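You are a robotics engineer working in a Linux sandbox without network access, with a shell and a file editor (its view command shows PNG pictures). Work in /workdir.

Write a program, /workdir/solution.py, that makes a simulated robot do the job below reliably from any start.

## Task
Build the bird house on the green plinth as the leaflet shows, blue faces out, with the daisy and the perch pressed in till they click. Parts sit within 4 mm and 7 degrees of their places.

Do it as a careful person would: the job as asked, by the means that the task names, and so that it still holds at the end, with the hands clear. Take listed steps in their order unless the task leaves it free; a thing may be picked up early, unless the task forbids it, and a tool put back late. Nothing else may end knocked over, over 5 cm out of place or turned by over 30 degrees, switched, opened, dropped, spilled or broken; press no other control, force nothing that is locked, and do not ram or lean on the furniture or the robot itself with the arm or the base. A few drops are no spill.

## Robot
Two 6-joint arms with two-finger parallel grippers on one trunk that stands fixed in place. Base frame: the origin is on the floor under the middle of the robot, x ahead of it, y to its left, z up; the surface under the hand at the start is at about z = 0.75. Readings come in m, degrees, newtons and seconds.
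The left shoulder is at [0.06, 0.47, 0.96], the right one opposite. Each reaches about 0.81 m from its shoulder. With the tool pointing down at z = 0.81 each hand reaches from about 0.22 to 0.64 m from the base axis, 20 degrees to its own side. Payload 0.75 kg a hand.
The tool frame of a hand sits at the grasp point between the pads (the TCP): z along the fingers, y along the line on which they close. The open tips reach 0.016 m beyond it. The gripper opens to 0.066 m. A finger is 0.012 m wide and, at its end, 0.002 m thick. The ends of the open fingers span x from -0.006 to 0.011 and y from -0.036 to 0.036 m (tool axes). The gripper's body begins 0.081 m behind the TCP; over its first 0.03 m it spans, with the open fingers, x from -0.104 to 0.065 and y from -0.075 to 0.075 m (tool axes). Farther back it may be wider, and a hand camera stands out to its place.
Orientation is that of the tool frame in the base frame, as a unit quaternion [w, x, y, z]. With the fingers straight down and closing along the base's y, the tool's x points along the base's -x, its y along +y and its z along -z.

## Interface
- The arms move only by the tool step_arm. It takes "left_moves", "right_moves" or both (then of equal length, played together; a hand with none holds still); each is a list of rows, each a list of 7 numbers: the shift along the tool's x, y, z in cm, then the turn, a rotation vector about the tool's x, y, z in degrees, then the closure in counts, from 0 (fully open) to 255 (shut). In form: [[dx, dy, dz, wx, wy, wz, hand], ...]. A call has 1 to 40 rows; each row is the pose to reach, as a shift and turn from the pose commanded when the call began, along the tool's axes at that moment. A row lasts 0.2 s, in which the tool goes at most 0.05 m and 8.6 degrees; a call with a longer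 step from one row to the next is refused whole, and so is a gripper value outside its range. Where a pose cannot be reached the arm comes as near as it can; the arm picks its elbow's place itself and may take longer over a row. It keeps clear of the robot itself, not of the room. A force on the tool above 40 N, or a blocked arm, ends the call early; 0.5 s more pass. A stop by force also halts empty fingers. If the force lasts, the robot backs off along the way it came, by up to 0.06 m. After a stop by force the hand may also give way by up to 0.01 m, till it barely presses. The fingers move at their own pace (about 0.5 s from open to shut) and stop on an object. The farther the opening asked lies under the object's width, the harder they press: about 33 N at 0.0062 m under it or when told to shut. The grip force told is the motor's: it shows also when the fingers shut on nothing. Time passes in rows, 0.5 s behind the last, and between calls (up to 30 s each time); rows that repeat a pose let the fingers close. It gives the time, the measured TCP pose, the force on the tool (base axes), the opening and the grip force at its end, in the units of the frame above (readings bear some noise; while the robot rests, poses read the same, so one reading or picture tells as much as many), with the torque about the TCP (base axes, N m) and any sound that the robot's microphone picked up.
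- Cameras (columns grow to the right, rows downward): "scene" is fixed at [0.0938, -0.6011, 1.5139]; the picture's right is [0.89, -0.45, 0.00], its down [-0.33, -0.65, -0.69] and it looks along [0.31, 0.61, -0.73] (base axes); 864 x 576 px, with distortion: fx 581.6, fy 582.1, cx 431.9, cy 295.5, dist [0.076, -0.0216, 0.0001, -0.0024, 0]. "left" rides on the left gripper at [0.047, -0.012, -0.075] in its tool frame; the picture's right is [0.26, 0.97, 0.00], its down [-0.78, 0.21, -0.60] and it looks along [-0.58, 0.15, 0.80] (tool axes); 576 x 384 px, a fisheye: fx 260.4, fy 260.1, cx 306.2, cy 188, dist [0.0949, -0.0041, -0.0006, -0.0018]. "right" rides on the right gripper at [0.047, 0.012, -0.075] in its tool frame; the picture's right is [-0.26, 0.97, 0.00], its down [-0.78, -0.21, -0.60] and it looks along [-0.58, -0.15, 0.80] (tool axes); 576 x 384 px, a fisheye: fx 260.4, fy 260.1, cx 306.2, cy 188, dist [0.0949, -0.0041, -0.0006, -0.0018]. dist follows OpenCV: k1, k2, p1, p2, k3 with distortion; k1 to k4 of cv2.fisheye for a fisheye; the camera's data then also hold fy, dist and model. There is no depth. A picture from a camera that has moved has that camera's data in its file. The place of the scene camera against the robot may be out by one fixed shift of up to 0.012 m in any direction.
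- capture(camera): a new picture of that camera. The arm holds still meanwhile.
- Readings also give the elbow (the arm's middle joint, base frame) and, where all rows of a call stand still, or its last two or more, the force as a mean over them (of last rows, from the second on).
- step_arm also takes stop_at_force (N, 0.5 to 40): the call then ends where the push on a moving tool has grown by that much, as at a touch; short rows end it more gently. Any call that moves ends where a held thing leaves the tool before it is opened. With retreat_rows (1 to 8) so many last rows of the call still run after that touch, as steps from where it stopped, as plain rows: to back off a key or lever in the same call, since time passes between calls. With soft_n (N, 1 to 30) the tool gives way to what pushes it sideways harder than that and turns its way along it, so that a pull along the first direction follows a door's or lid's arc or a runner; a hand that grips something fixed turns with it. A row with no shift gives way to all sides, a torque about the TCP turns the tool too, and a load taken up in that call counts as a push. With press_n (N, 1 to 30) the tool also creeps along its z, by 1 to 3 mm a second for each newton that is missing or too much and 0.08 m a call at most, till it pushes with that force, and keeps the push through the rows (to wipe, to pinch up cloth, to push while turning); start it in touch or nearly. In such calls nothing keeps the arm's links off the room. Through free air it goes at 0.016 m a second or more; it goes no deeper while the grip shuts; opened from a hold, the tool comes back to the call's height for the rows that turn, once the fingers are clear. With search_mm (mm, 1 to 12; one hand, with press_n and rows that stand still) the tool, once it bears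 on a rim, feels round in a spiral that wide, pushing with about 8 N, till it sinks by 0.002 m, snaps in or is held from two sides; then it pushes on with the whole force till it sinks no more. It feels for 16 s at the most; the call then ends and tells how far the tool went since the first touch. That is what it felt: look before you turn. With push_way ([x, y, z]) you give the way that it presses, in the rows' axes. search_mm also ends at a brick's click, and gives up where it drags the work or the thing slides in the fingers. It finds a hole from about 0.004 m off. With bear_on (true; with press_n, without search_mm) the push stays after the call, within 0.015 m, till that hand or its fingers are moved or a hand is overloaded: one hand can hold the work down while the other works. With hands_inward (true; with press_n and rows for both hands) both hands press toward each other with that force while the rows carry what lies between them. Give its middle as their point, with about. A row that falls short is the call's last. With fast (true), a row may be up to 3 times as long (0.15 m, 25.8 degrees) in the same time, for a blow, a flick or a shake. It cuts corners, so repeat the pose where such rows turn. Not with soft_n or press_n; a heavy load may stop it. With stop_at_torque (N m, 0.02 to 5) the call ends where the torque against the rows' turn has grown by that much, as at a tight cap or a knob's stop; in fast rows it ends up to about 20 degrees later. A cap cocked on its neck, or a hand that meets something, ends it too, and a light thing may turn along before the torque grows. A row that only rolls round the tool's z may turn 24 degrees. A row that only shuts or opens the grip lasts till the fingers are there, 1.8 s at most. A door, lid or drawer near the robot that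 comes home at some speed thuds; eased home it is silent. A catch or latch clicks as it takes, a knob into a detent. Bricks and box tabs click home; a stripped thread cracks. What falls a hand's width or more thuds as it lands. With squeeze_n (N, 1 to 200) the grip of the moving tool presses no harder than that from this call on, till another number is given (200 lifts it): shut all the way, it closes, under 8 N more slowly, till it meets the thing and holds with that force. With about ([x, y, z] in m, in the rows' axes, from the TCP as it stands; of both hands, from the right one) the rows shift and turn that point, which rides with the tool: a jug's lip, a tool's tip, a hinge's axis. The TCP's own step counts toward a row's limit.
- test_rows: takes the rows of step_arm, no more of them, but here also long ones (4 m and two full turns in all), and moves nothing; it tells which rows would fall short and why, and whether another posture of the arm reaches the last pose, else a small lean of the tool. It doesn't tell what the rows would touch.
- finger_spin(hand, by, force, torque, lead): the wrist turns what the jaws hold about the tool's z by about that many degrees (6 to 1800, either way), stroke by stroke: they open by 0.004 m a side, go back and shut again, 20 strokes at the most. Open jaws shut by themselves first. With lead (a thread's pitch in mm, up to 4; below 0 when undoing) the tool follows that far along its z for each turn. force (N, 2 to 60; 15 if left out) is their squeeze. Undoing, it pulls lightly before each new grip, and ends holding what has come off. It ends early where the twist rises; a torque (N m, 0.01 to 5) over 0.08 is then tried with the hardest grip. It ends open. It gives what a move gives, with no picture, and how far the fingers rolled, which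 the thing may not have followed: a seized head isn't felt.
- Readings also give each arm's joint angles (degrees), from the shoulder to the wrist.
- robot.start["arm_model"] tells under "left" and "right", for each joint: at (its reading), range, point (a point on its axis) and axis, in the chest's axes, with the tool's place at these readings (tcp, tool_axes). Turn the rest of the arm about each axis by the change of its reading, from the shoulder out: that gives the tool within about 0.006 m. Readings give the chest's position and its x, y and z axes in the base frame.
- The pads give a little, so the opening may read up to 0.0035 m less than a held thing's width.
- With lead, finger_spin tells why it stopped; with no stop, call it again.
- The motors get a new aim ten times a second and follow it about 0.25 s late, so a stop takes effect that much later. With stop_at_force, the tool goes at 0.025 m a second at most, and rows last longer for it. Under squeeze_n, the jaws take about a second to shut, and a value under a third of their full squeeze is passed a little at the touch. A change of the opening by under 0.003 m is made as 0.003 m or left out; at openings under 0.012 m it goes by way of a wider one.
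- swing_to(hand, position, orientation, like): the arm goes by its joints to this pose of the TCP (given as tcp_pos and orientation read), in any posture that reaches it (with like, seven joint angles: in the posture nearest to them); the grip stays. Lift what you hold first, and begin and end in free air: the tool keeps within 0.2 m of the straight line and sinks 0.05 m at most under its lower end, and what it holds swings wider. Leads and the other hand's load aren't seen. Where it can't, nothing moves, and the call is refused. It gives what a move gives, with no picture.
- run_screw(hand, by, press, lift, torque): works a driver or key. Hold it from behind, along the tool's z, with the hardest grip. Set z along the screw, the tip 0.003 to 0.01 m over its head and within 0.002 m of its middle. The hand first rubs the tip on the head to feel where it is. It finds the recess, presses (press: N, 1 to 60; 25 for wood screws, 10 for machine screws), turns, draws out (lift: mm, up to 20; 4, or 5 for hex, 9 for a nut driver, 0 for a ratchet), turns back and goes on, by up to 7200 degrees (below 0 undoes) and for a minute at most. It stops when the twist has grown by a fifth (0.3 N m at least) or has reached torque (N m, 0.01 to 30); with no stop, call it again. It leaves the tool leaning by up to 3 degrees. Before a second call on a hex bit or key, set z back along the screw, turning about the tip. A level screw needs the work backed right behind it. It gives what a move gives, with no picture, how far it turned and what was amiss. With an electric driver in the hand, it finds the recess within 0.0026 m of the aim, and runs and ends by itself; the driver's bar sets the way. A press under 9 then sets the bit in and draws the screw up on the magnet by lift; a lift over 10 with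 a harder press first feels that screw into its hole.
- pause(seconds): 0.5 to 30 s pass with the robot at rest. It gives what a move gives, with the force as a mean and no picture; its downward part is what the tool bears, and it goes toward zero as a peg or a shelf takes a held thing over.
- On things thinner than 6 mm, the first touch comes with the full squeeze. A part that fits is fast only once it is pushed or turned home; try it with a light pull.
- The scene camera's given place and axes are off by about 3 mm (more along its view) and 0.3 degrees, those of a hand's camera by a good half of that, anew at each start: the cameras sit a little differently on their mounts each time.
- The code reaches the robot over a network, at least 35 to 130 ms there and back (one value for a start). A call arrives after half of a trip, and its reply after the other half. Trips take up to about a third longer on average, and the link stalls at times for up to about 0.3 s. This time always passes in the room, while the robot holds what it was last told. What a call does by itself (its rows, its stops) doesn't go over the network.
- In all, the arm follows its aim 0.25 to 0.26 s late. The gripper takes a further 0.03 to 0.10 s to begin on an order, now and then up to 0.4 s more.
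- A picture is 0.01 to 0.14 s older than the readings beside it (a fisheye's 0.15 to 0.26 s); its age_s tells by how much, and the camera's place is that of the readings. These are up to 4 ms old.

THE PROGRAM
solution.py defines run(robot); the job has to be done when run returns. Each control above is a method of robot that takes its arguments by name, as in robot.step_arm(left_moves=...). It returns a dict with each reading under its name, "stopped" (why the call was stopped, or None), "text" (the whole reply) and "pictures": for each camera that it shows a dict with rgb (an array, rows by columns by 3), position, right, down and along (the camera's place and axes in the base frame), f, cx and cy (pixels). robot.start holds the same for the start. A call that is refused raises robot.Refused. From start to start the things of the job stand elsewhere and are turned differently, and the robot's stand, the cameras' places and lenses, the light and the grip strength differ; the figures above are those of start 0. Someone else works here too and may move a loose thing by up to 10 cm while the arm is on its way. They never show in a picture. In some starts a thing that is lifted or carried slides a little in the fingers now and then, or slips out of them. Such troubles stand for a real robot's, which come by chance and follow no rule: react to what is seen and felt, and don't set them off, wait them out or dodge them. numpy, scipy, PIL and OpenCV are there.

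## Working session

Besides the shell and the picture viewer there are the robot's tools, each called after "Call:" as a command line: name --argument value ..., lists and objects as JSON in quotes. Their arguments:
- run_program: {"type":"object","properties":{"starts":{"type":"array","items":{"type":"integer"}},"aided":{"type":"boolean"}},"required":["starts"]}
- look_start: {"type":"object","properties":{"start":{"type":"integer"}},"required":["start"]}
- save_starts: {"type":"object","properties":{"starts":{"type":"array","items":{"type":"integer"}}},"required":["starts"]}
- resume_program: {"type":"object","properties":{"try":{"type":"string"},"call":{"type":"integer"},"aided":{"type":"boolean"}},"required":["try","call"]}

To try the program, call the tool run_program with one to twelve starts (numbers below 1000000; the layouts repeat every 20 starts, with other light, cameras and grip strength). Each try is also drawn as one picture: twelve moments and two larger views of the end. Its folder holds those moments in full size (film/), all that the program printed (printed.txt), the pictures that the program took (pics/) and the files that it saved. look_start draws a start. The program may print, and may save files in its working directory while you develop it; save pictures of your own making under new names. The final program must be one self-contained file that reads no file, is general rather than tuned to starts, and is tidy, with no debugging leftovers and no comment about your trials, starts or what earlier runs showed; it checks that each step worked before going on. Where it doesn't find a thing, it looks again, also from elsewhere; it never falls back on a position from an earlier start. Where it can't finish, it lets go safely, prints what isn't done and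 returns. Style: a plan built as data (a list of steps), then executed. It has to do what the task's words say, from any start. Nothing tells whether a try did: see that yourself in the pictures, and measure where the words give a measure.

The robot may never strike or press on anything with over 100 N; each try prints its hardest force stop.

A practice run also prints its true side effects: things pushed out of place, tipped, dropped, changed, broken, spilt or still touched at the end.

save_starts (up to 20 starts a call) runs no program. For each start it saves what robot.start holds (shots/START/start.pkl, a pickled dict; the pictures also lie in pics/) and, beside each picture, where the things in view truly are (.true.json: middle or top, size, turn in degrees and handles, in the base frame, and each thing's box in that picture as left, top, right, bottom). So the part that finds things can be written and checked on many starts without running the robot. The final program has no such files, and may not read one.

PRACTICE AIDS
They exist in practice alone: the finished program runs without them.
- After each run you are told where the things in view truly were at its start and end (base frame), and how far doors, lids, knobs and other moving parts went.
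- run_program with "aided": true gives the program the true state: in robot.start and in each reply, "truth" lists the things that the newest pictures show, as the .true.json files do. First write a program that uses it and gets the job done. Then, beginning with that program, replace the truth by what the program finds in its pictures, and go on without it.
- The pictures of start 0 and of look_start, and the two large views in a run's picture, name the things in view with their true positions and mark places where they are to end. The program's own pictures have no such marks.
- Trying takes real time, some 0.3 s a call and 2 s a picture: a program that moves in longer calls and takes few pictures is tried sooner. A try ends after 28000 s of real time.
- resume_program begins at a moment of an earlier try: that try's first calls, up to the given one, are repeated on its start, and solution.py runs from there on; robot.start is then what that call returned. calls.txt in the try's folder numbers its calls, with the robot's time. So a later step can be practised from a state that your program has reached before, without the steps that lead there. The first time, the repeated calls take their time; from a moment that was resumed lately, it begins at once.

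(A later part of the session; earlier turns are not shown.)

```bash
cd /workdir && wc -l src/*.py && ls runs | tail -5
```

```text
   25 src/00_head.py
   69 src/10_geometry.py
  258 src/20_shapes.py
  241 src/30_vision.py
   75 src/40_belief.py
  110 src/50_linkage.py
  126 src/60_arm.py
   91 src/65_planning.py
  167 src/70_scene.py
  129 src/72_search.py
   76 src/74_survey.py
  169 src/76_grips.py
   58 src/78_handling.py
  185 src/80_fitting.py
   27 src/82_pressing.py
 1806 total
028_start0
029_start0
030_start0
031_start0
032_start0
```

```bash
cd /workdir && cat src/00_head.py src/10_geometry.py src/60_arm.py
```

```text
"""Builds the bird house on the green plinth.

Edge models of the parts are fitted to the hand cameras' pictures. One Kalman filter holds where
everything is, along with the arms' errors. Grasps, hand-overs and paths are planned against the
same models. The job itself is the list PLAN at the end of the file. Lengths are in metres, except
in the drawings of the parts, which are in millimetres.
"""
from copy import copy
from dataclasses import dataclass, replace
from itertools import permutations, product

import cv2
import numpy as np
from scipy.spatial import ConvexHull
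from scipy.spatial.transform import Rotation

DEG = np.pi / 180
MM = 1e-3
X, Y, Z = np.eye(3)
SAME = np.eye(4)
TABLE_HEIGHT = 0.75


class Trouble(Exception):
    """A step did not work out."""
# ---------------------------------------------------------------------------------------- geometry
# Poses are 4 x 4 matrices, twists are (shift, rotation vector). Both may come in stacks.

def pose(rotation=np.eye(3), place=(0, 0, 0)):
    rotation, place = np.asarray(rotation), np.asarray(place)
    out = np.zeros(np.broadcast_shapes(rotation.shape[:-2], place.shape[:-1]) + (4, 4))
    out[..., :3, :3], out[..., :3, 3], out[..., 3, 3] = rotation, place, 1
    return out


def shift(place):
    return pose(place=place)


def turn(axis, angle=1.0, about=None):
    vector = np.asarray(axis) * np.asarray(angle, float)[..., None]
    matrix = Rotation.from_rotvec(vector.reshape(-1, 3)).as_matrix()
    out = pose(matrix.reshape(vector.shape + (3,)))
    return out if about is None else shift(about) @ out @ shift(-np.asarray(about))


def inverse(T):
    back = np.swapaxes(T[..., :3, :3], -1, -2)
    return pose(back, -(back @ T[..., :3, 3:])[..., 0])


def carry(T, points):
    return points @ np.swapaxes(T[..., :3, :3], -1, -2) + T[..., None, :3, 3]


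def motion(twists):
    return shift(twists[..., :3]) @ turn(twists[..., 3:])


def twist(T):
    vector = Rotation.from_matrix(T[..., :3, :3].reshape(-1, 3, 3)).as_rotvec()
    return np.concatenate([T[..., :3, 3], vector.reshape(T.shape[:-2] + (3,))], -1)


def adjoint(T):
    R = T[:3, :3]
    return np.block([[R, np.cross(T[:3, 3], R.T).T], [np.zeros((3, 3)), R]])


def length(vectors):
    return np.linalg.norm(vectors, axis=-1)


def unit(vectors):
    return vectors / (length(vectors)[..., None] + 1e-12)


def apart(A, B, point=(0, 0, 0)):
    """How far a point of a body moves from pose A to pose B, and by what angle the body turns."""
    step = twist(shift(-np.asarray(point)) @ inverse(A) @ B @ shift(point))
    return length(step[..., :3]), length(step[..., 3:])


def between(A, B, steps):
    """The poses on the straight way from A to B, without A."""
    return A @ motion(np.linspace(0, 1, steps + 1)[1:, None] * twist(inverse(A) @ B))


def heading(T):
    return np.arctan2(T[1, 0], T[0, 0])


def wrapped(angle):
    return (angle + np.pi) % (2 * np.pi) - np.pi
# ------------------------------------------------------------------------------------ moving an arm

JOINT_STIFFNESS = np.array([66, 280, 280, 62, 140, 50])
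FRICTION_LAG = np.array([0.11, 0.58, 0.38, 0.12, 0.12, 0.16]) * DEG
SAG_PER_TORQUE = np.array([0, 0.13, 0.12, 0.63, 0.32, 0]) * DEG
MODEL_ERROR = spread(0.7, 0.15)
PAD_GIVE = 1.1 * MM
PAD = np.array([3, 0, 6]) * MM


class Arm:
    """One arm: its readings, its command, and the estimated frames of its hand and camera.

    The joints are springs with friction. Commands lead the way by what the friction holds back, and
    lie beyond the wanted pose by what it takes to push.
    """

    def __init__(self, scene, name):
        self.scene, self.name, belief, start = scene, name, scene.belief, scene.robot.start
        self.linkage = Linkage(belief, np.add(start["arm_model"][name]["point"][1], start["chest position"]))
        self.hand = Frame(belief, self.linkage, SAME, MODEL_ERROR)
        self.cast = None
        self.lens = View(start["pictures"][name], np.zeros(2))
        self.closure = 0
        self.load = None
        self.trim = np.zeros(6)
        self.note(start)
        self.command = self.reading
        mount = inverse(self.reading) @ camera_reading(start["pictures"][name])
        self.camera = Frame(belief, self.hand, mount, spread([1.2, 1.2, 2.2], 0.2))

    def note(self, reply):
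        """Takes in a reply's readings. What was learnt of the hand's local error fades as it travels."""
        before, self.reply = self.linkage.read, reply
        self.reading = pose(Rotation.from_quat(np.roll(reply[f"{self.name}_orientation"], -1)).as_matrix(),
                            reply[f"{self.name}_tcp_pos"])
        self.opening = reply[f"{self.name}_width"]
        self.linkage.note(self.reading)
        travel = length(self.linkage.read - before)
        kept = np.exp(-travel / (40 * DEG)) * (0.97 if travel > 0.3 * DEG else 0.998)
        self.hand.local = motion(kept * twist(self.hand.local))
        self.hand.fade(kept)
        self.hand.loosen(MODEL_ERROR * np.sqrt(1 - kept ** 2))

    def joints(self):
        return self.linkage.solve(self.hand.pose())

    def pieces(self):
        return self.linkage.pieces(self.joints(), self.opening)

    def anchor(self):
        """Makes the commanded pose a known one; rows count from it."""
        self.command = self.linkage.tool(self.holding(self.linkage.read))
        quaternion = np.roll(Rotation.from_matrix(self.command[:3, :3]).as_quat(), 1)
        self.scene.call("swing_to", hand=self.name, position=self.command[:3, 3].tolist(),
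                        orientation=quaternion.tolist(), like=self.reply[f"{self.name}_joint angles"])

    def send(self, aims, **options):
        """Commands joint angles, a row each, with rows added where the steps are too long."""
        poses = [self.command]
        for T in self.linkage.tool(np.array(aims)):
            way, angle = apart(poses[-1], T)
            poses += list(between(poses[-1], T, int(max(way / 0.048, angle / (8.4 * DEG))) + 1))
        for chunk in np.array_split(poses[1:], (len(poses) + 19) // 21):
            steps = twist(inverse(self.command) @ chunk)
            rows = np.c_[steps[:, :3] * 100, steps[:, 3:] / DEG].tolist()
            self.scene.call("step_arm", **{f"{self.name}_moves": [[*row, self.closure] for row in rows]}, **options)
            self.command = chunk[-1]
            if self.reply["stopped"] or "out of reach" in self.reply["text"]:
                self.command = self.reading
                raise Trouble(f"the {self.name} arm was held up: {self.reply['stopped'] or 'out of reach'}")

    def to_readings(self, joints):
        """What the joints will read when they truly stand so."""
        joints = self.linkage.solve(self.linkage.tool(joints) @ inverse(self.hand.local))
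        return joints - self.linkage.excess(joints - self.linkage.excess(joints))

    def holding(self, readings):
        """The command that holds the joints at these readings."""
        return readings - SAG_PER_TORQUE * self.linkage.weight(readings) + self.trim

    def give(self, joints, force, point):
        """How far the command has to lie beyond the joints for a force at a point."""
        return self.linkage.screws(joints).T @ np.r_[force, np.cross(point, force)] / JOINT_STIFFNESS

    def follow(self, joints, push=0.0, relax=True):
        """Goes through true joint angles, a row each, and comes to rest. A push is given as from give."""
        if not np.isfinite(joints).all():
            raise Trouble(f"the {self.name} arm does not reach that far")
        wanted = self.to_readings(joints)
        lag, aims = np.zeros(6), []
        for q, step in zip(wanted, np.diff(wanted, axis=0, prepend=[self.linkage.read])):
            lag = np.clip(lag + 12 * step, -FRICTION_LAG, FRICTION_LAG)
            aims.append(self.holding(q) + lag)
        aims = np.array(aims) + push
        self.send([*aims, aims[-1], aims[-1], *([self.holding(wanted[-1])] if relax else [])])
        return wanted[-1] - self.linkage.read

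    def line(self, T, step=0.015):
        """True joint angles along the straight way to a hand pose."""
        way, angle = apart(self.hand.pose(), T)
        return self.linkage.solve(between(self.hand.pose(), T, int(max(way, angle * 0.15) / step) + 1))

    def move(self, T, step=0.015, within=np.inf, point=PAD):
        """Goes straight to a hand pose, and corrects until a point of the hand is near enough."""
        left = self.follow(self.line(T, step))
        for _ in range(4):
            if apart(self.hand.pose(), T, point)[0] < within:
                break
            self.trim += 0.7 * np.clip(left, -0.4 * DEG, 0.4 * DEG)
            left = self.follow(self.line(T))

    def press(self, poses, force, point):
        """Moves the load through poses, pushing with a force at one of its points."""
        poses = np.array(poses)
        joints = self.linkage.solve(poses @ inverse(self.load.local))
        pushes = [self.give(q, force, place) for q, (place,) in zip(joints, carry(poses, point[None]))]
        self.follow(joints, np.array(pushes), relax=False)

    def ease(self):
        """Stops pushing: the command goes to where the arm is."""
        self.send([self.holding(self.linkage.read)] * 2)

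    def set_opening(self, opening):
        self.closure = int(np.clip(round(255 * (1 - opening / WIDEST)), 0, 255))
        self.send([self.linkage.solve(self.command)] * 4)
```

```bash
cd /workdir && cat src/80_fitting.py src/82_pressing.py dev/dbg.py dev/exp11.py dev/exp12.py
```

```text
# ------------------------------------------------------------------------------------ fitting parts
# The arms are less exact than the fits. So a part goes in tilted, one corner first: that corner is
# pushed into the opening's corner, and the part is then wiggled upright.

@dataclass
class Fit:
    """How a kind of part enters its opening. Pairs are along the part's x and y, in millimetres and degrees."""
    depth: float
    corner: tuple
    tilt: tuple
    inset: tuple
    sink: float
    wiggle: float


FITS = {
    "post": Fit(20, (11, 11), (8, 8), (3.5, 3.5), 2.6, 2),
    "wall": Fit(95, (43, 3), (0, 12), (0, 2.2), 1.0, 1),
    "plain gable": Fit(95, (43, 3), (3, 12), (1, 2.2), 1.0, 1),
    "drilled gable": Fit(95, (43, 3), (3, 12), (1, 2.2), 1.0, 1),
    "fence": Fit(12, (30, 3), (5, 12), (3, 2.2), 0.9, 1.5),
    "perch": Fit(5, (2.8, 2.8), (9, 9), (1.8, 1.8), 1.4, 3),
    "daisy": Fit(5, (9.2, 9.2), (5, 5), (2.2, 2.2), 2.5, 3),
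}
SLIP = spread([1, 0.3, 1], [0.5, 1.5, 0.5])
SLIDE = spread(1.5, 0.7) * LEVEL
PLAY = spread(0.15, [0.4, 0.4, 0.3])


def unsettle(scene, thing, times=1):
    """Allows for what a touch may have done to a held part, the plinth or a part on it."""
    holders = [arm for arm in scene.arms if arm.load is thing]
    if holders:
        thing.loosen(times * SLIP, holders[0].hand.pose() @ shift(PAD))
    else:
        thing.loosen(times * (SLIDE if thing.kind == "plinth" else PLAY))


def measure(scene, arm):
    """Looks anew at the house and the held part, with both cameras."""
    plinth, = scene.all("plinth")
    for thing in [plinth, arm.load, *(thing for thing in scene.things if thing.parent is plinth)]:
        unsettle(scene, thing)
    photos = []
    for eye in (scene.other(arm), arm):
        photos.append(photo := scene.observe(eye))
        for thing, times in product((plinth, arm.load), (3, 8)):
            match = photo.matches[thing]
            if match and match.edges > 30 and match.edge_share < 0.65:
                unsettle(scene, thing, times)
                photo.matches[thing] = scene.track(photo.view, eye, thing)
    for thing in (plinth, arm.load):
        if not any(photo.shows(thing) for photo in photos):
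            raise Trouble(f"the {thing.kind} is not where it was")


@dataclass
class Seat:
    """Where a part belongs on another thing."""
    base: Thing
    local: np.ndarray

    def pose(self):
        return self.base.pose() @ self.local


class Entry:
    """The way of a held part into its seat, by one of its corners. Heights count from the seat."""

    def __init__(self, arm, seat, sides):
        self.arm, self.part, self.seat = arm, arm.load, seat
        self.fit = fit = FITS[self.part.kind]
        self.sides, self.rim = np.array([*sides, 0]), fit.depth * MM
        self.corner, self.inset = (self.sides * [*pair, 0] * MM for pair in (fit.corner, fit.inset))
        self.axis = np.cross(Z, self.sides * [*fit.tilt, 0]) * DEG

    def target(self, height, tilt=0.0, inset=0.0, yaw=0.0):
        return (self.seat.pose() @ shift(height * Z - inset * self.inset)
                @ turn(self.axis, tilt, self.corner) @ turn(Z, yaw * DEG, self.corner))

    def heights(self):
        """How high the leading corner and the opposite one are."""
        return carry(inverse(self.target(0)) @ self.part.pose(), np.array([self.corner, -self.corner]))[:, 2]

    def joints(self, poses):
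        return self.arm.linkage.solve(np.array(poses) @ inverse(self.part.local))

    def postures(self):
        return self.joints([self.target(self.rim + 0.015, 1, 1), self.target(self.rim, 1),
                            self.target(self.rim), self.target(self.rim / 2), self.target(0)])

    def press(self, poses, sideways, down):
        force = self.sides * np.sign([*self.fit.tilt, 0]) * sideways - down * Z
        self.arm.press(poses, self.target(0)[:3, :3] @ force, self.corner)

    def wiggle(self, start, end, tilts, sideways, down):
        yaws = self.fit.wiggle * np.array([0.5, 1, 0.5, -0.3, -1, -0.5, 0.3, 0])
        heights, tilts = np.linspace(start, end, 9)[1:], np.linspace(*tilts, 9)[1:]
        self.press([self.target(h, tilt, 0, yaw) for h, tilt, yaw in zip(heights, tilts, yaws)], sideways, down)

    def hover(self):
        arm, grip = self.arm, inverse(self.part.local)
        if self.heights().min() < self.rim + 3 * MM:
            rise = self.target(0)[:3, 2] * (self.rim + 6 * MM - self.heights().min())
            arm.move(shift(rise) @ arm.hand.pose(), 0.005)
        arm.move(self.target(self.rim + 4 * MM, 1, 1) @ grip, 0.005, 1.2 * MM, carry(self.part.local, self.corner[None])[0])

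    def enter(self):
        floor = self.rim - self.fit.sink * MM
        for down in (1, 3, 5):
            self.press(between(self.part.pose(), self.target(floor, 1, 1), 3), 0, down)
            if self.heights()[0] < floor + 0.6 * MM:
                break
        for tilts in ((1, 1), (1, 0.66), (0.66, 0.33), (0.33, 0), (0, 0)):
            floor = max(0, min(floor, self.heights()[0] - MM))
            self.wiggle(floor, floor, tilts, 1, 1)
        self.arm.ease()

    def push_home(self):
        stalls = 0
        while self.heights()[0] > 0.8 * MM and stalls < 3:
            height = self.heights()[0]
            step = min(height, np.clip(0.7 * (self.rim - height), 0.003, 0.012))
            if stalls:
                self.wiggle(height, height - min(step, 0.003), (0, 0), 0, 1 + 3 * stalls)
            else:
                self.press([self.target(h) for h in np.linspace(height, height - step, 4)[1:]], 0, 2)
            stalls = stalls + 1 if height - self.heights()[0] < 0.3 * min(step, 0.004) else 0
        self.arm.ease()


def entries(scene, arm, seat):
    """The corners by which the held part can go in, the handiest first."""
    ways = [Entry(arm, seat, sides) for sides in product((1, -1), repeat=2)]
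    room = Passage(arm, scene.fixtures(), arm.opening)
    costs = [strain(way.postures()).max() + 4 * np.exp(-room.gaps(way.postures()[:2]).min().clip(-0.1) / 0.004) for way in ways]
    return [ways[i] for i in np.argsort(costs) if costs[i] < min(costs) + 1.5]


def swept(ways):
    """The room that the working arm needs for these entries."""
    arm = ways[0].arm
    return [piece for way in ways for joints in way.postures() for piece in arm.linkage.pieces(joints, arm.opening + SLACK)[:5]]


def watch(scene, entry, reserved, before):
    """Brings the free hand's camera to the opening, out of the working arm's way."""
    arm = entry.arm
    corners = level(rectangle(0, 0, *np.multiply(entry.fit.corner, 2) + 2), -1) * MM
    places = carry(np.array([entry.target(entry.rim + 3 * MM), entry.part.pose()]), corners).reshape(-1, 3)
    distance = 0.11 + 2 * length(entry.corner)
    before.append(scene.face(scene.other(arm), places.mean(0), distance, [entry.part], before, places, reserved, steep=0))


def insert(scene, arm, seat):
    """Works the held part into its seat on the plinth."""
    ways, before = entries(scene, arm, seat), []
    if not ways:
        raise Trouble(f"the {arm.load.kind} cannot be tilted over its place")
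    scene.go(arm, ways[0].joints([ways[0].target(ways[0].rim + 0.02, 1, 1)])[0])
    for attempt in range(12):
        entry = ways[attempt % len(ways)]
        if attempt % 3 == 0:
            watch(scene, entry, swept(ways), before)
            measure(scene, arm)
        entry.hover()
        entry.enter()
        measure(scene, arm)
        if entry.heights().max() < entry.rim - 1.5 * MM:
            entry.push_home()
            measure(scene, arm)
            if entry.heights().max() < 2.5 * MM:
                return
    raise Trouble(f"the {arm.load.kind} does not go in")


def leave(scene, arm, seat):
    """Lets go of a part in its seat, and sees that it stays."""
    part, (plinth,) = arm.load, scene.all("plinth")
    width = arm.opening + PAD_GIVE
    part.put(seat.base, seat.pose(), spread([0.4, 0.4, 0.5], 0.7))
    let_go(arm, width)
    unsettle(scene, plinth)
    if not any([scene.observe(eye).shows(part) for eye in scene.arms]):
        raise Trouble(f"the {part.kind} did not stay in its place")
# ------------------------------------------------------------------------------------ push fits

FINGERTIP = np.array([4, 0, 16]) * MM


def foothold(scene, arm, reserved):
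    """A posture in which shut fingers can bear down on the plinth's rim, clear of the reserved room."""
    (plinth,), dice, count = scene.all("plinth"), scene.dice, 4000
    spots = np.c_[dice.choice([-78, 78], count), dice.uniform(-30, 30, count), np.full(count, 26)] * MM
    toward = unit(dice.normal(size=(count, 3)) * [0.5, 0.5, 0] - Z)
    across = unit(np.cross(toward, dice.normal(size=(count, 3))))
    hands = plinth.pose() @ pose(np.stack([across, np.cross(toward, across), toward], -1), spots) @ shift(-FINGERTIP)
    joints = arm.linkage.solve(shift(0.012 * Z) @ hands)
    costs = strain(joints) + 3 * toward[:, 2] + 0.1 * length(joints - arm.joints())
    best = np.argsort(costs)[:min(600, np.isfinite(costs).sum())]
    best = best[Passage(arm, scene.fixtures(), 0).gaps(joints[best]) > 0.008]
    best = best[Passage(arm, reserved, 0).gaps(joints[best]) > 0.015]
    if not len(best):
        raise Trouble(f"the {arm.name} hand finds no place to hold the plinth")
    return hands[best[0]]


def bear_down(arm, hand, start, end):
    """Changes the force with which the fingertips bear on what is under them."""
    joints = arm.linkage.solve(hand)
    push = arm.give(joints, -Z, carry(hand, FINGERTIP[None])[0])
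    arm.follow(np.tile(joints, (6, 1)), np.outer(np.linspace(start, end, 6), push), relax=False)
import pickle, numpy as np, cv2
from core import *
np.set_printoptions(precision=2,suppress=True,linewidth=200)
def load(run):
    f=open(run+'/log.pkl','rb'); L=[]
    while True:
        try: L.append(pickle.load(f))
        except (EOFError,pickle.UnpicklingError): return L
class Fake:
    def __init__(s,start): s.start=start
def wire(im,view,shape,M,col,sc):
    for pl in shape.solids:
        V=[]
        from itertools import combinations
        n=len(pl)
        if n>16: continue
        for c in combinations(range(n),3):
            A=pl[list(c),:3]
            if abs(np.linalg.det(A))>1e-4:
                p=np.linalg.solve(A,-pl[list(c),3])
                if (pl[:,:3]@p+pl[:,3]).max()<1e-6: V.append((p,set(np.nonzero(abs(pl[:,:3]@p+pl[:,3])<1e-6)[0])))
        for (p,a),(q,b) in combinations(V,2):
            if len(a&b)>=2:
                P=carry(M,np.linspace(p,q,30))
                if P[:,2].min()>-0.02: cv2.polylines(im,[np.int32(((view.project(P)+.5)*sc-.5)*8)],False,col,1,cv2.LINE_AA,3)
def overlay(scene,view,arm,sc=2,things=None,hands=False):
    im=cv2.resize(np.uint8(view.rgb[...,::-1]),None,fx=sc,fy=sc,interpolation=cv2.INTER_CUBIC)
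    eye=inverse(arm.camera.pose())
    for t in things or scene.things:
        if not t.known: continue
        M=eye@t.pose(); P,_=view.outline(t.shape,M,scene.screens(arm,t),gap=3)
        for u in view.project(carry(M,P)): cv2.circle(im,tuple(np.int32(((u+.5)*sc-.5)*8).tolist()),5,(0,0,255),-1,cv2.LINE_AA,3)
    if hands:
        for a in scene.arms:
            for sh,T in (a.pieces()[1:3] if a is arm else a.pieces()): wire(im,view,sh,eye@T,(0,255,0),sc)
    return im
def P(x,y,z,yaw): return shift([x,y,z])@turn(Z,yaw*DEG)
def setup0(scene):
    flat=spread([1,1,.05],[.02,.02,.5])
    def add(k,par,T,s): t=scene.add(k); t.put(par,T,s); return t
    pl=add('plinth',None,P(.429,.044,.75,-77),flat); bl=add('left board',None,P(.423,.336,.75,-84),flat); br=add('right board',None,P(.432,-.233,.75,-90),flat)
    for (x,y),yaw in zip(POST_RACK,(0,90,0,-90)): add('post',bl,bl.pose()@P(x*MM,y*MM,.013,yaw),spread(.3,.7))
    for (x,y),k in zip(PANEL_RACK,('wall','wall','drilled gable','plain gable')): add(k,bl,bl.pose()@P(x*MM,y*MM,.013,0),spread(.5,[2.5,.2,.5]))
    for x,y in FENCE_RACK: add('fence',br,br.pose()@P(x*MM,y*MM,.013,0),spread(.5,[2.5,.2,.5]))
    add('roof',br,P(.452,-.173,.759,-90),flat); add('daisy',br,P(.364,-.285,.759,-90),flat*[1,1,1,1,1,20])
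    add('perch',br,P(.351,-.373,.767,79+180)@turn(X,90*DEG)@shift([0,0,-.0245]),spread(1,[1,1,0.1]))
def replay(L,scene,cb):
    for i,(n,kw,r) in enumerate(L):
        if 'left_tcp_pos' in r and i:
            for a in scene.arms: a.note(r)
        for a in scene.arms:
            if a.name in r['pictures']: cb(i,a,View(r['pictures'][a.name],a.cast),r['pictures'][a.name])
class Log:
    def __init__(s,robot): s.robot=robot; s.start=robot.start; s.Refused=robot.Refused; s.f=open('log.pkl','wb'); pickle.dump(('start',{},robot.start),s.f); s.n=0
    def __getattr__(s,n):
        def f(**kw):
            r=getattr(s.robot,n)(**kw); s.n+=1; pickle.dump((n,kw,r),s.f); s.f.flush()
            for line in r['text'].split('\n'):
                if any(w in line for w in('sound','click','thud','stopped','heard')): say(f'[{s.n}] >>>',line)
            return r
        return f
import core, time
OUT=[None]
def say(*a):
    if OUT[0] is None: OUT[0]=open('out.txt','w')
    print(*a,file=OUT[0],flush=True)
def report(sc):
    for t in sc.things:
        if t.known:
            T=t.pose(); say(f'  {t.kind:14s}',(t.middle()*1e3).round(1),f'yaw {heading(T)/DEG:.1f} z-axis',T[:3,2].round(2))
def trace(robot):
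    o=Scene.observe
    def observe(s,arm,things=None):
        p=o(s,arm,things); say(f'[{robot.n}] {arm.name[0]} pic',' '.join(f"{t.kind.replace(' ','')[:6]}:{m.edges}/{m.edge_share:.2f}{'' if m.good else f'!{m.colour_share:.1f}'}" for t,m in p.matches.items() if m and m.edges>14)); return p
    Scene.observe=observe
    se=core.search
    def search(sc,t,*a,**k):
        t0=time.time(); r=se(sc,t,*a,**k); say(f'[{robot.n}] search {t.kind} {time.time()-t0:.0f}s',[(round(float(s),1),len(f),(carry(f[0],t.shape.middle[None])[0]*1e3).round().tolist()) for s,f in r[:3]]); return r
    core.search=search
def save(sc,name):
    robot=sc.robot; sc.robot=None
    pickle.dump(sc,open(name,'wb')); sc.robot=robot
def resume(robot,name):
    robot=Log(robot); trace(robot); sc=pickle.load(open(name,'rb')); sc.robot=robot
    for t in sc.things: t.shape=SHAPES[t.kind]
    sc.clicks=getattr(sc,'clicks',0)
    import re; robot.n=int(re.findall(r'state(\d+)',name)[0]); return sc
def rel(T):
    t=twist(T); return f'{(t[:3]*1e3).round(2)}mm {(t[3:]/DEG).round(2)}deg'
def snap(sc,arm,name,things=None):
    p=sc.observe(arm); cv2.imwrite(f'{name}.png',overlay(sc,p.view,arm,things=things)); return p
GAB=at(0,-35,26)
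SEATS=[('post',at(-50,65,6,-90)),('post',at(50,65,6,180)),('post',at(-50,-35,6,0)),('post',at(50,-35,6,90)),
('wall',at(-50,15,26,-90)),('wall',at(50,15,26,90)),('plain gable',at(0,65,26,180)),('drilled gable',GAB),
('perch',GAB@at(0,2,25)@UPRIGHT),('daisy',GAB@at(0,2,70)@UPRIGHT),('fence',at(-56,-71,14)),('fence',at(56,-71,14)),('roof',at(0,15,107))]
def where(e):
    M=inverse(e.target(0))@e.part.pose(); p=(carry(M,e.corner[None])[0]-e.corner)*1e3; p[2]-=e.fit.depth
    return f'{p.round(1)}{(twist(M)[3:]/DEG).round(1)}'.replace('  ',' ').replace('[ ','[')
def trace_fit(robot,detail=False):
    def wrap(name):
        o=getattr(Entry,name)
        def f(s,*a,**k):
            r=o(s,*a,**k); LAST[0]=s; say(f'[{robot.n}]   {name}',s.sides[:2] if name=='hover' else '',where(s)); return r
        setattr(Entry,name,f)
    for n in ('hover','enter','push_home')+(('press',) if detail else ()): wrap(n)
    m=core.measure
    def measure(sc,arm):
        pl=sc.all('plinth')[0]; b=arm.load.local.copy(); p0=pl.pose(); m(sc,arm)
        d=twist(shift(-PAD)@arm.load.local@inverse(b)@shift(PAD))
        say(f'[{robot.n}]   seen',where(LAST[0]) if LAST[0] and LAST[0].part is arm.load else '',f'slip {(d[:3]*1e3).round(1)}{(d[3:]/DEG).round(1)} plinth {(twist(inverse(p0)@pl.pose())[[0,1,5]]*[1e3,1e3,57.3]).round(1)}')
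    core.measure=measure
LAST=[None]
def desc(h):
    g=h[0]; p=(g@np.r_[PAD,1])[:3]*1e3
    return f'{np.degrees(np.arccos(-g[2,2])):.0f}deg@{p.round()}'

def seat_of(sc,i):
    kind,T=SEATS[i]; pl=sc.all('plinth')[0]
    return Seat(sc.all('drilled gable')[0],inverse(GAB)@T) if kind in('perch','daisy') else Seat(pl,T)
def fetch(sc,i):
    kind=SEATS[i][0]; seat=seat_of(sc,i); d=FITS[kind].depth*MM if kind in FITS else .03; pl=sc.all('plinth')[0]
    track=rising(seat.pose(),0,d/2,d+.012)
    w=way_from_table(sc,[t for t in sc.all(kind) if t.parent is not pl],track); say(f'=== {kind} way {w.cost:.1f}',w.arm.name,desc(w.hold),w.next_hold and desc(w.next_hold))
    pick_up(sc,w); arm=w.arm; say('in hand vs plan',rel(w.hold[0]@w.part.local),arm.opening)
    save(sc,f'state{sc.robot.n}.pkl')
    while (w:=way_from_hand(sc,arm,track)).next_hold:
        say('hand over',desc(w.next_hold)); hand_over(sc,w); arm=sc.other(arm); say('in hand vs plan',rel(w.next_hold[0]@w.part.local),arm.opening)
    say(f'[{sc.robot.n}] cost {w.cost:.1f}'); save(sc,f'state{sc.robot.n}.pkl')
    return arm,Seat(seat.base,seat.local@w.symmetry)
from dbg import *
STATE,FIRST,LAST_='/workdir/runs/029_start0/state601.pkl',8,9
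def run(robot):
    sc=resume(robot,STATE); robot=sc.robot; trace_fit(robot,True); pl=sc.all('plinth')[0]
    held=[a for a in sc.arms if a.load]
    if held:
        arm=held[0]; seat=seat_of(sc,FIRST); seat=Seat(seat.base,seat.local@way_from_hand(sc,arm,rising(seat.pose(),0,.017)).symmetry)
    else: arm,seat=fetch(sc,FIRST)
    o=sc.other(arm)
    ways=entries(sc,arm,seat); e=LAST[0]=ways[0]; say([w.sides for w in ways])
    sc.go(arm,e.joints([e.target(e.rim+.02,1,1)])[0]); before=[]
    for i in range(2):
        watch(sc,e,swept(ways),before); core.measure(sc,arm); snap(sc,o,f'obs{i}')
    snap(sc,arm,'own')
    o.set_opening(0); H=foothold(sc,o,swept(ways)); say('foot',rel(inverse(pl.pose())@H@shift(FINGERTIP)),o.linkage.solve(H)/DEG)
    sc.go(o,o.linkage.solve(shift(.02*Z)@H)); core.measure(sc,arm)
    o.move(shift(.004*Z)@H,.005,1.5*MM); bear_down(o,H,0,22); say('down',rel(inverse(H)@o.hand.pose()),o.reply[o.name+'_ft_force'])
    core.measure(sc,arm); sc.seat=seat; save(sc,f'state{robot.n}.pkl')
    e.hover(); e.enter(); core.measure(sc,arm); snap(sc,arm,'own2'); save(sc,f'state{robot.n}.pkl')
    if e.heights().min()<e.rim-.5*MM:
        R=e.target(0)[:3,:3]
        for F in range(3,25,3):
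            e.press([e.target(e.heights().mean())]*2,0,F); say(F,(arm.reply[arm.name+'_ft_force']@R).round(1),(o.reply[o.name+'_ft_force']@R).round(1))
            if sc.clicks or e.heights().min()<-6*MM: break
        for f in np.arange(F,-1,-6): e.press([e.target(e.heights().mean())]*2,0,f)
        arm.ease(); core.measure(sc,arm); snap(sc,arm,'own3')
    save(sc,f'state{robot.n}.pkl')
from dbg import *
STATE,FIRST,LAST_='/workdir/runs/031_start0/state652.pkl',8,9
def run(robot):
    sc=resume(robot,STATE); robot=sc.robot; trace_fit(robot,True); pl=sc.all('plinth')[0]; arm=[a for a in sc.arms if a.load][0]; o=sc.other(arm)
    e=LAST[0]=Entry(arm,sc.seat,(1,1)); R=e.target(0)[:3,:3]; T=arm.load.pose()
    for F in range(3,25,3):
        arm.press([T]*2,-F*R[:,2],np.zeros(3)); say(F,where(e),(arm.reply[arm.name+'_ft_force']@R).round(1),(o.reply[o.name+'_ft_force']@R).round(1))
        if sc.clicks or e.heights().min()<-8*MM: break
    snap(sc,arm,'own2')
    for f in np.arange(F,-1,-6): arm.press([T]*2,-f*R[:,2],np.zeros(3)); say(f,where(e))
    arm.ease(); core.measure(sc,arm); snap(sc,arm,'own3')
    save(sc,f'state{robot.n}.pkl')
```

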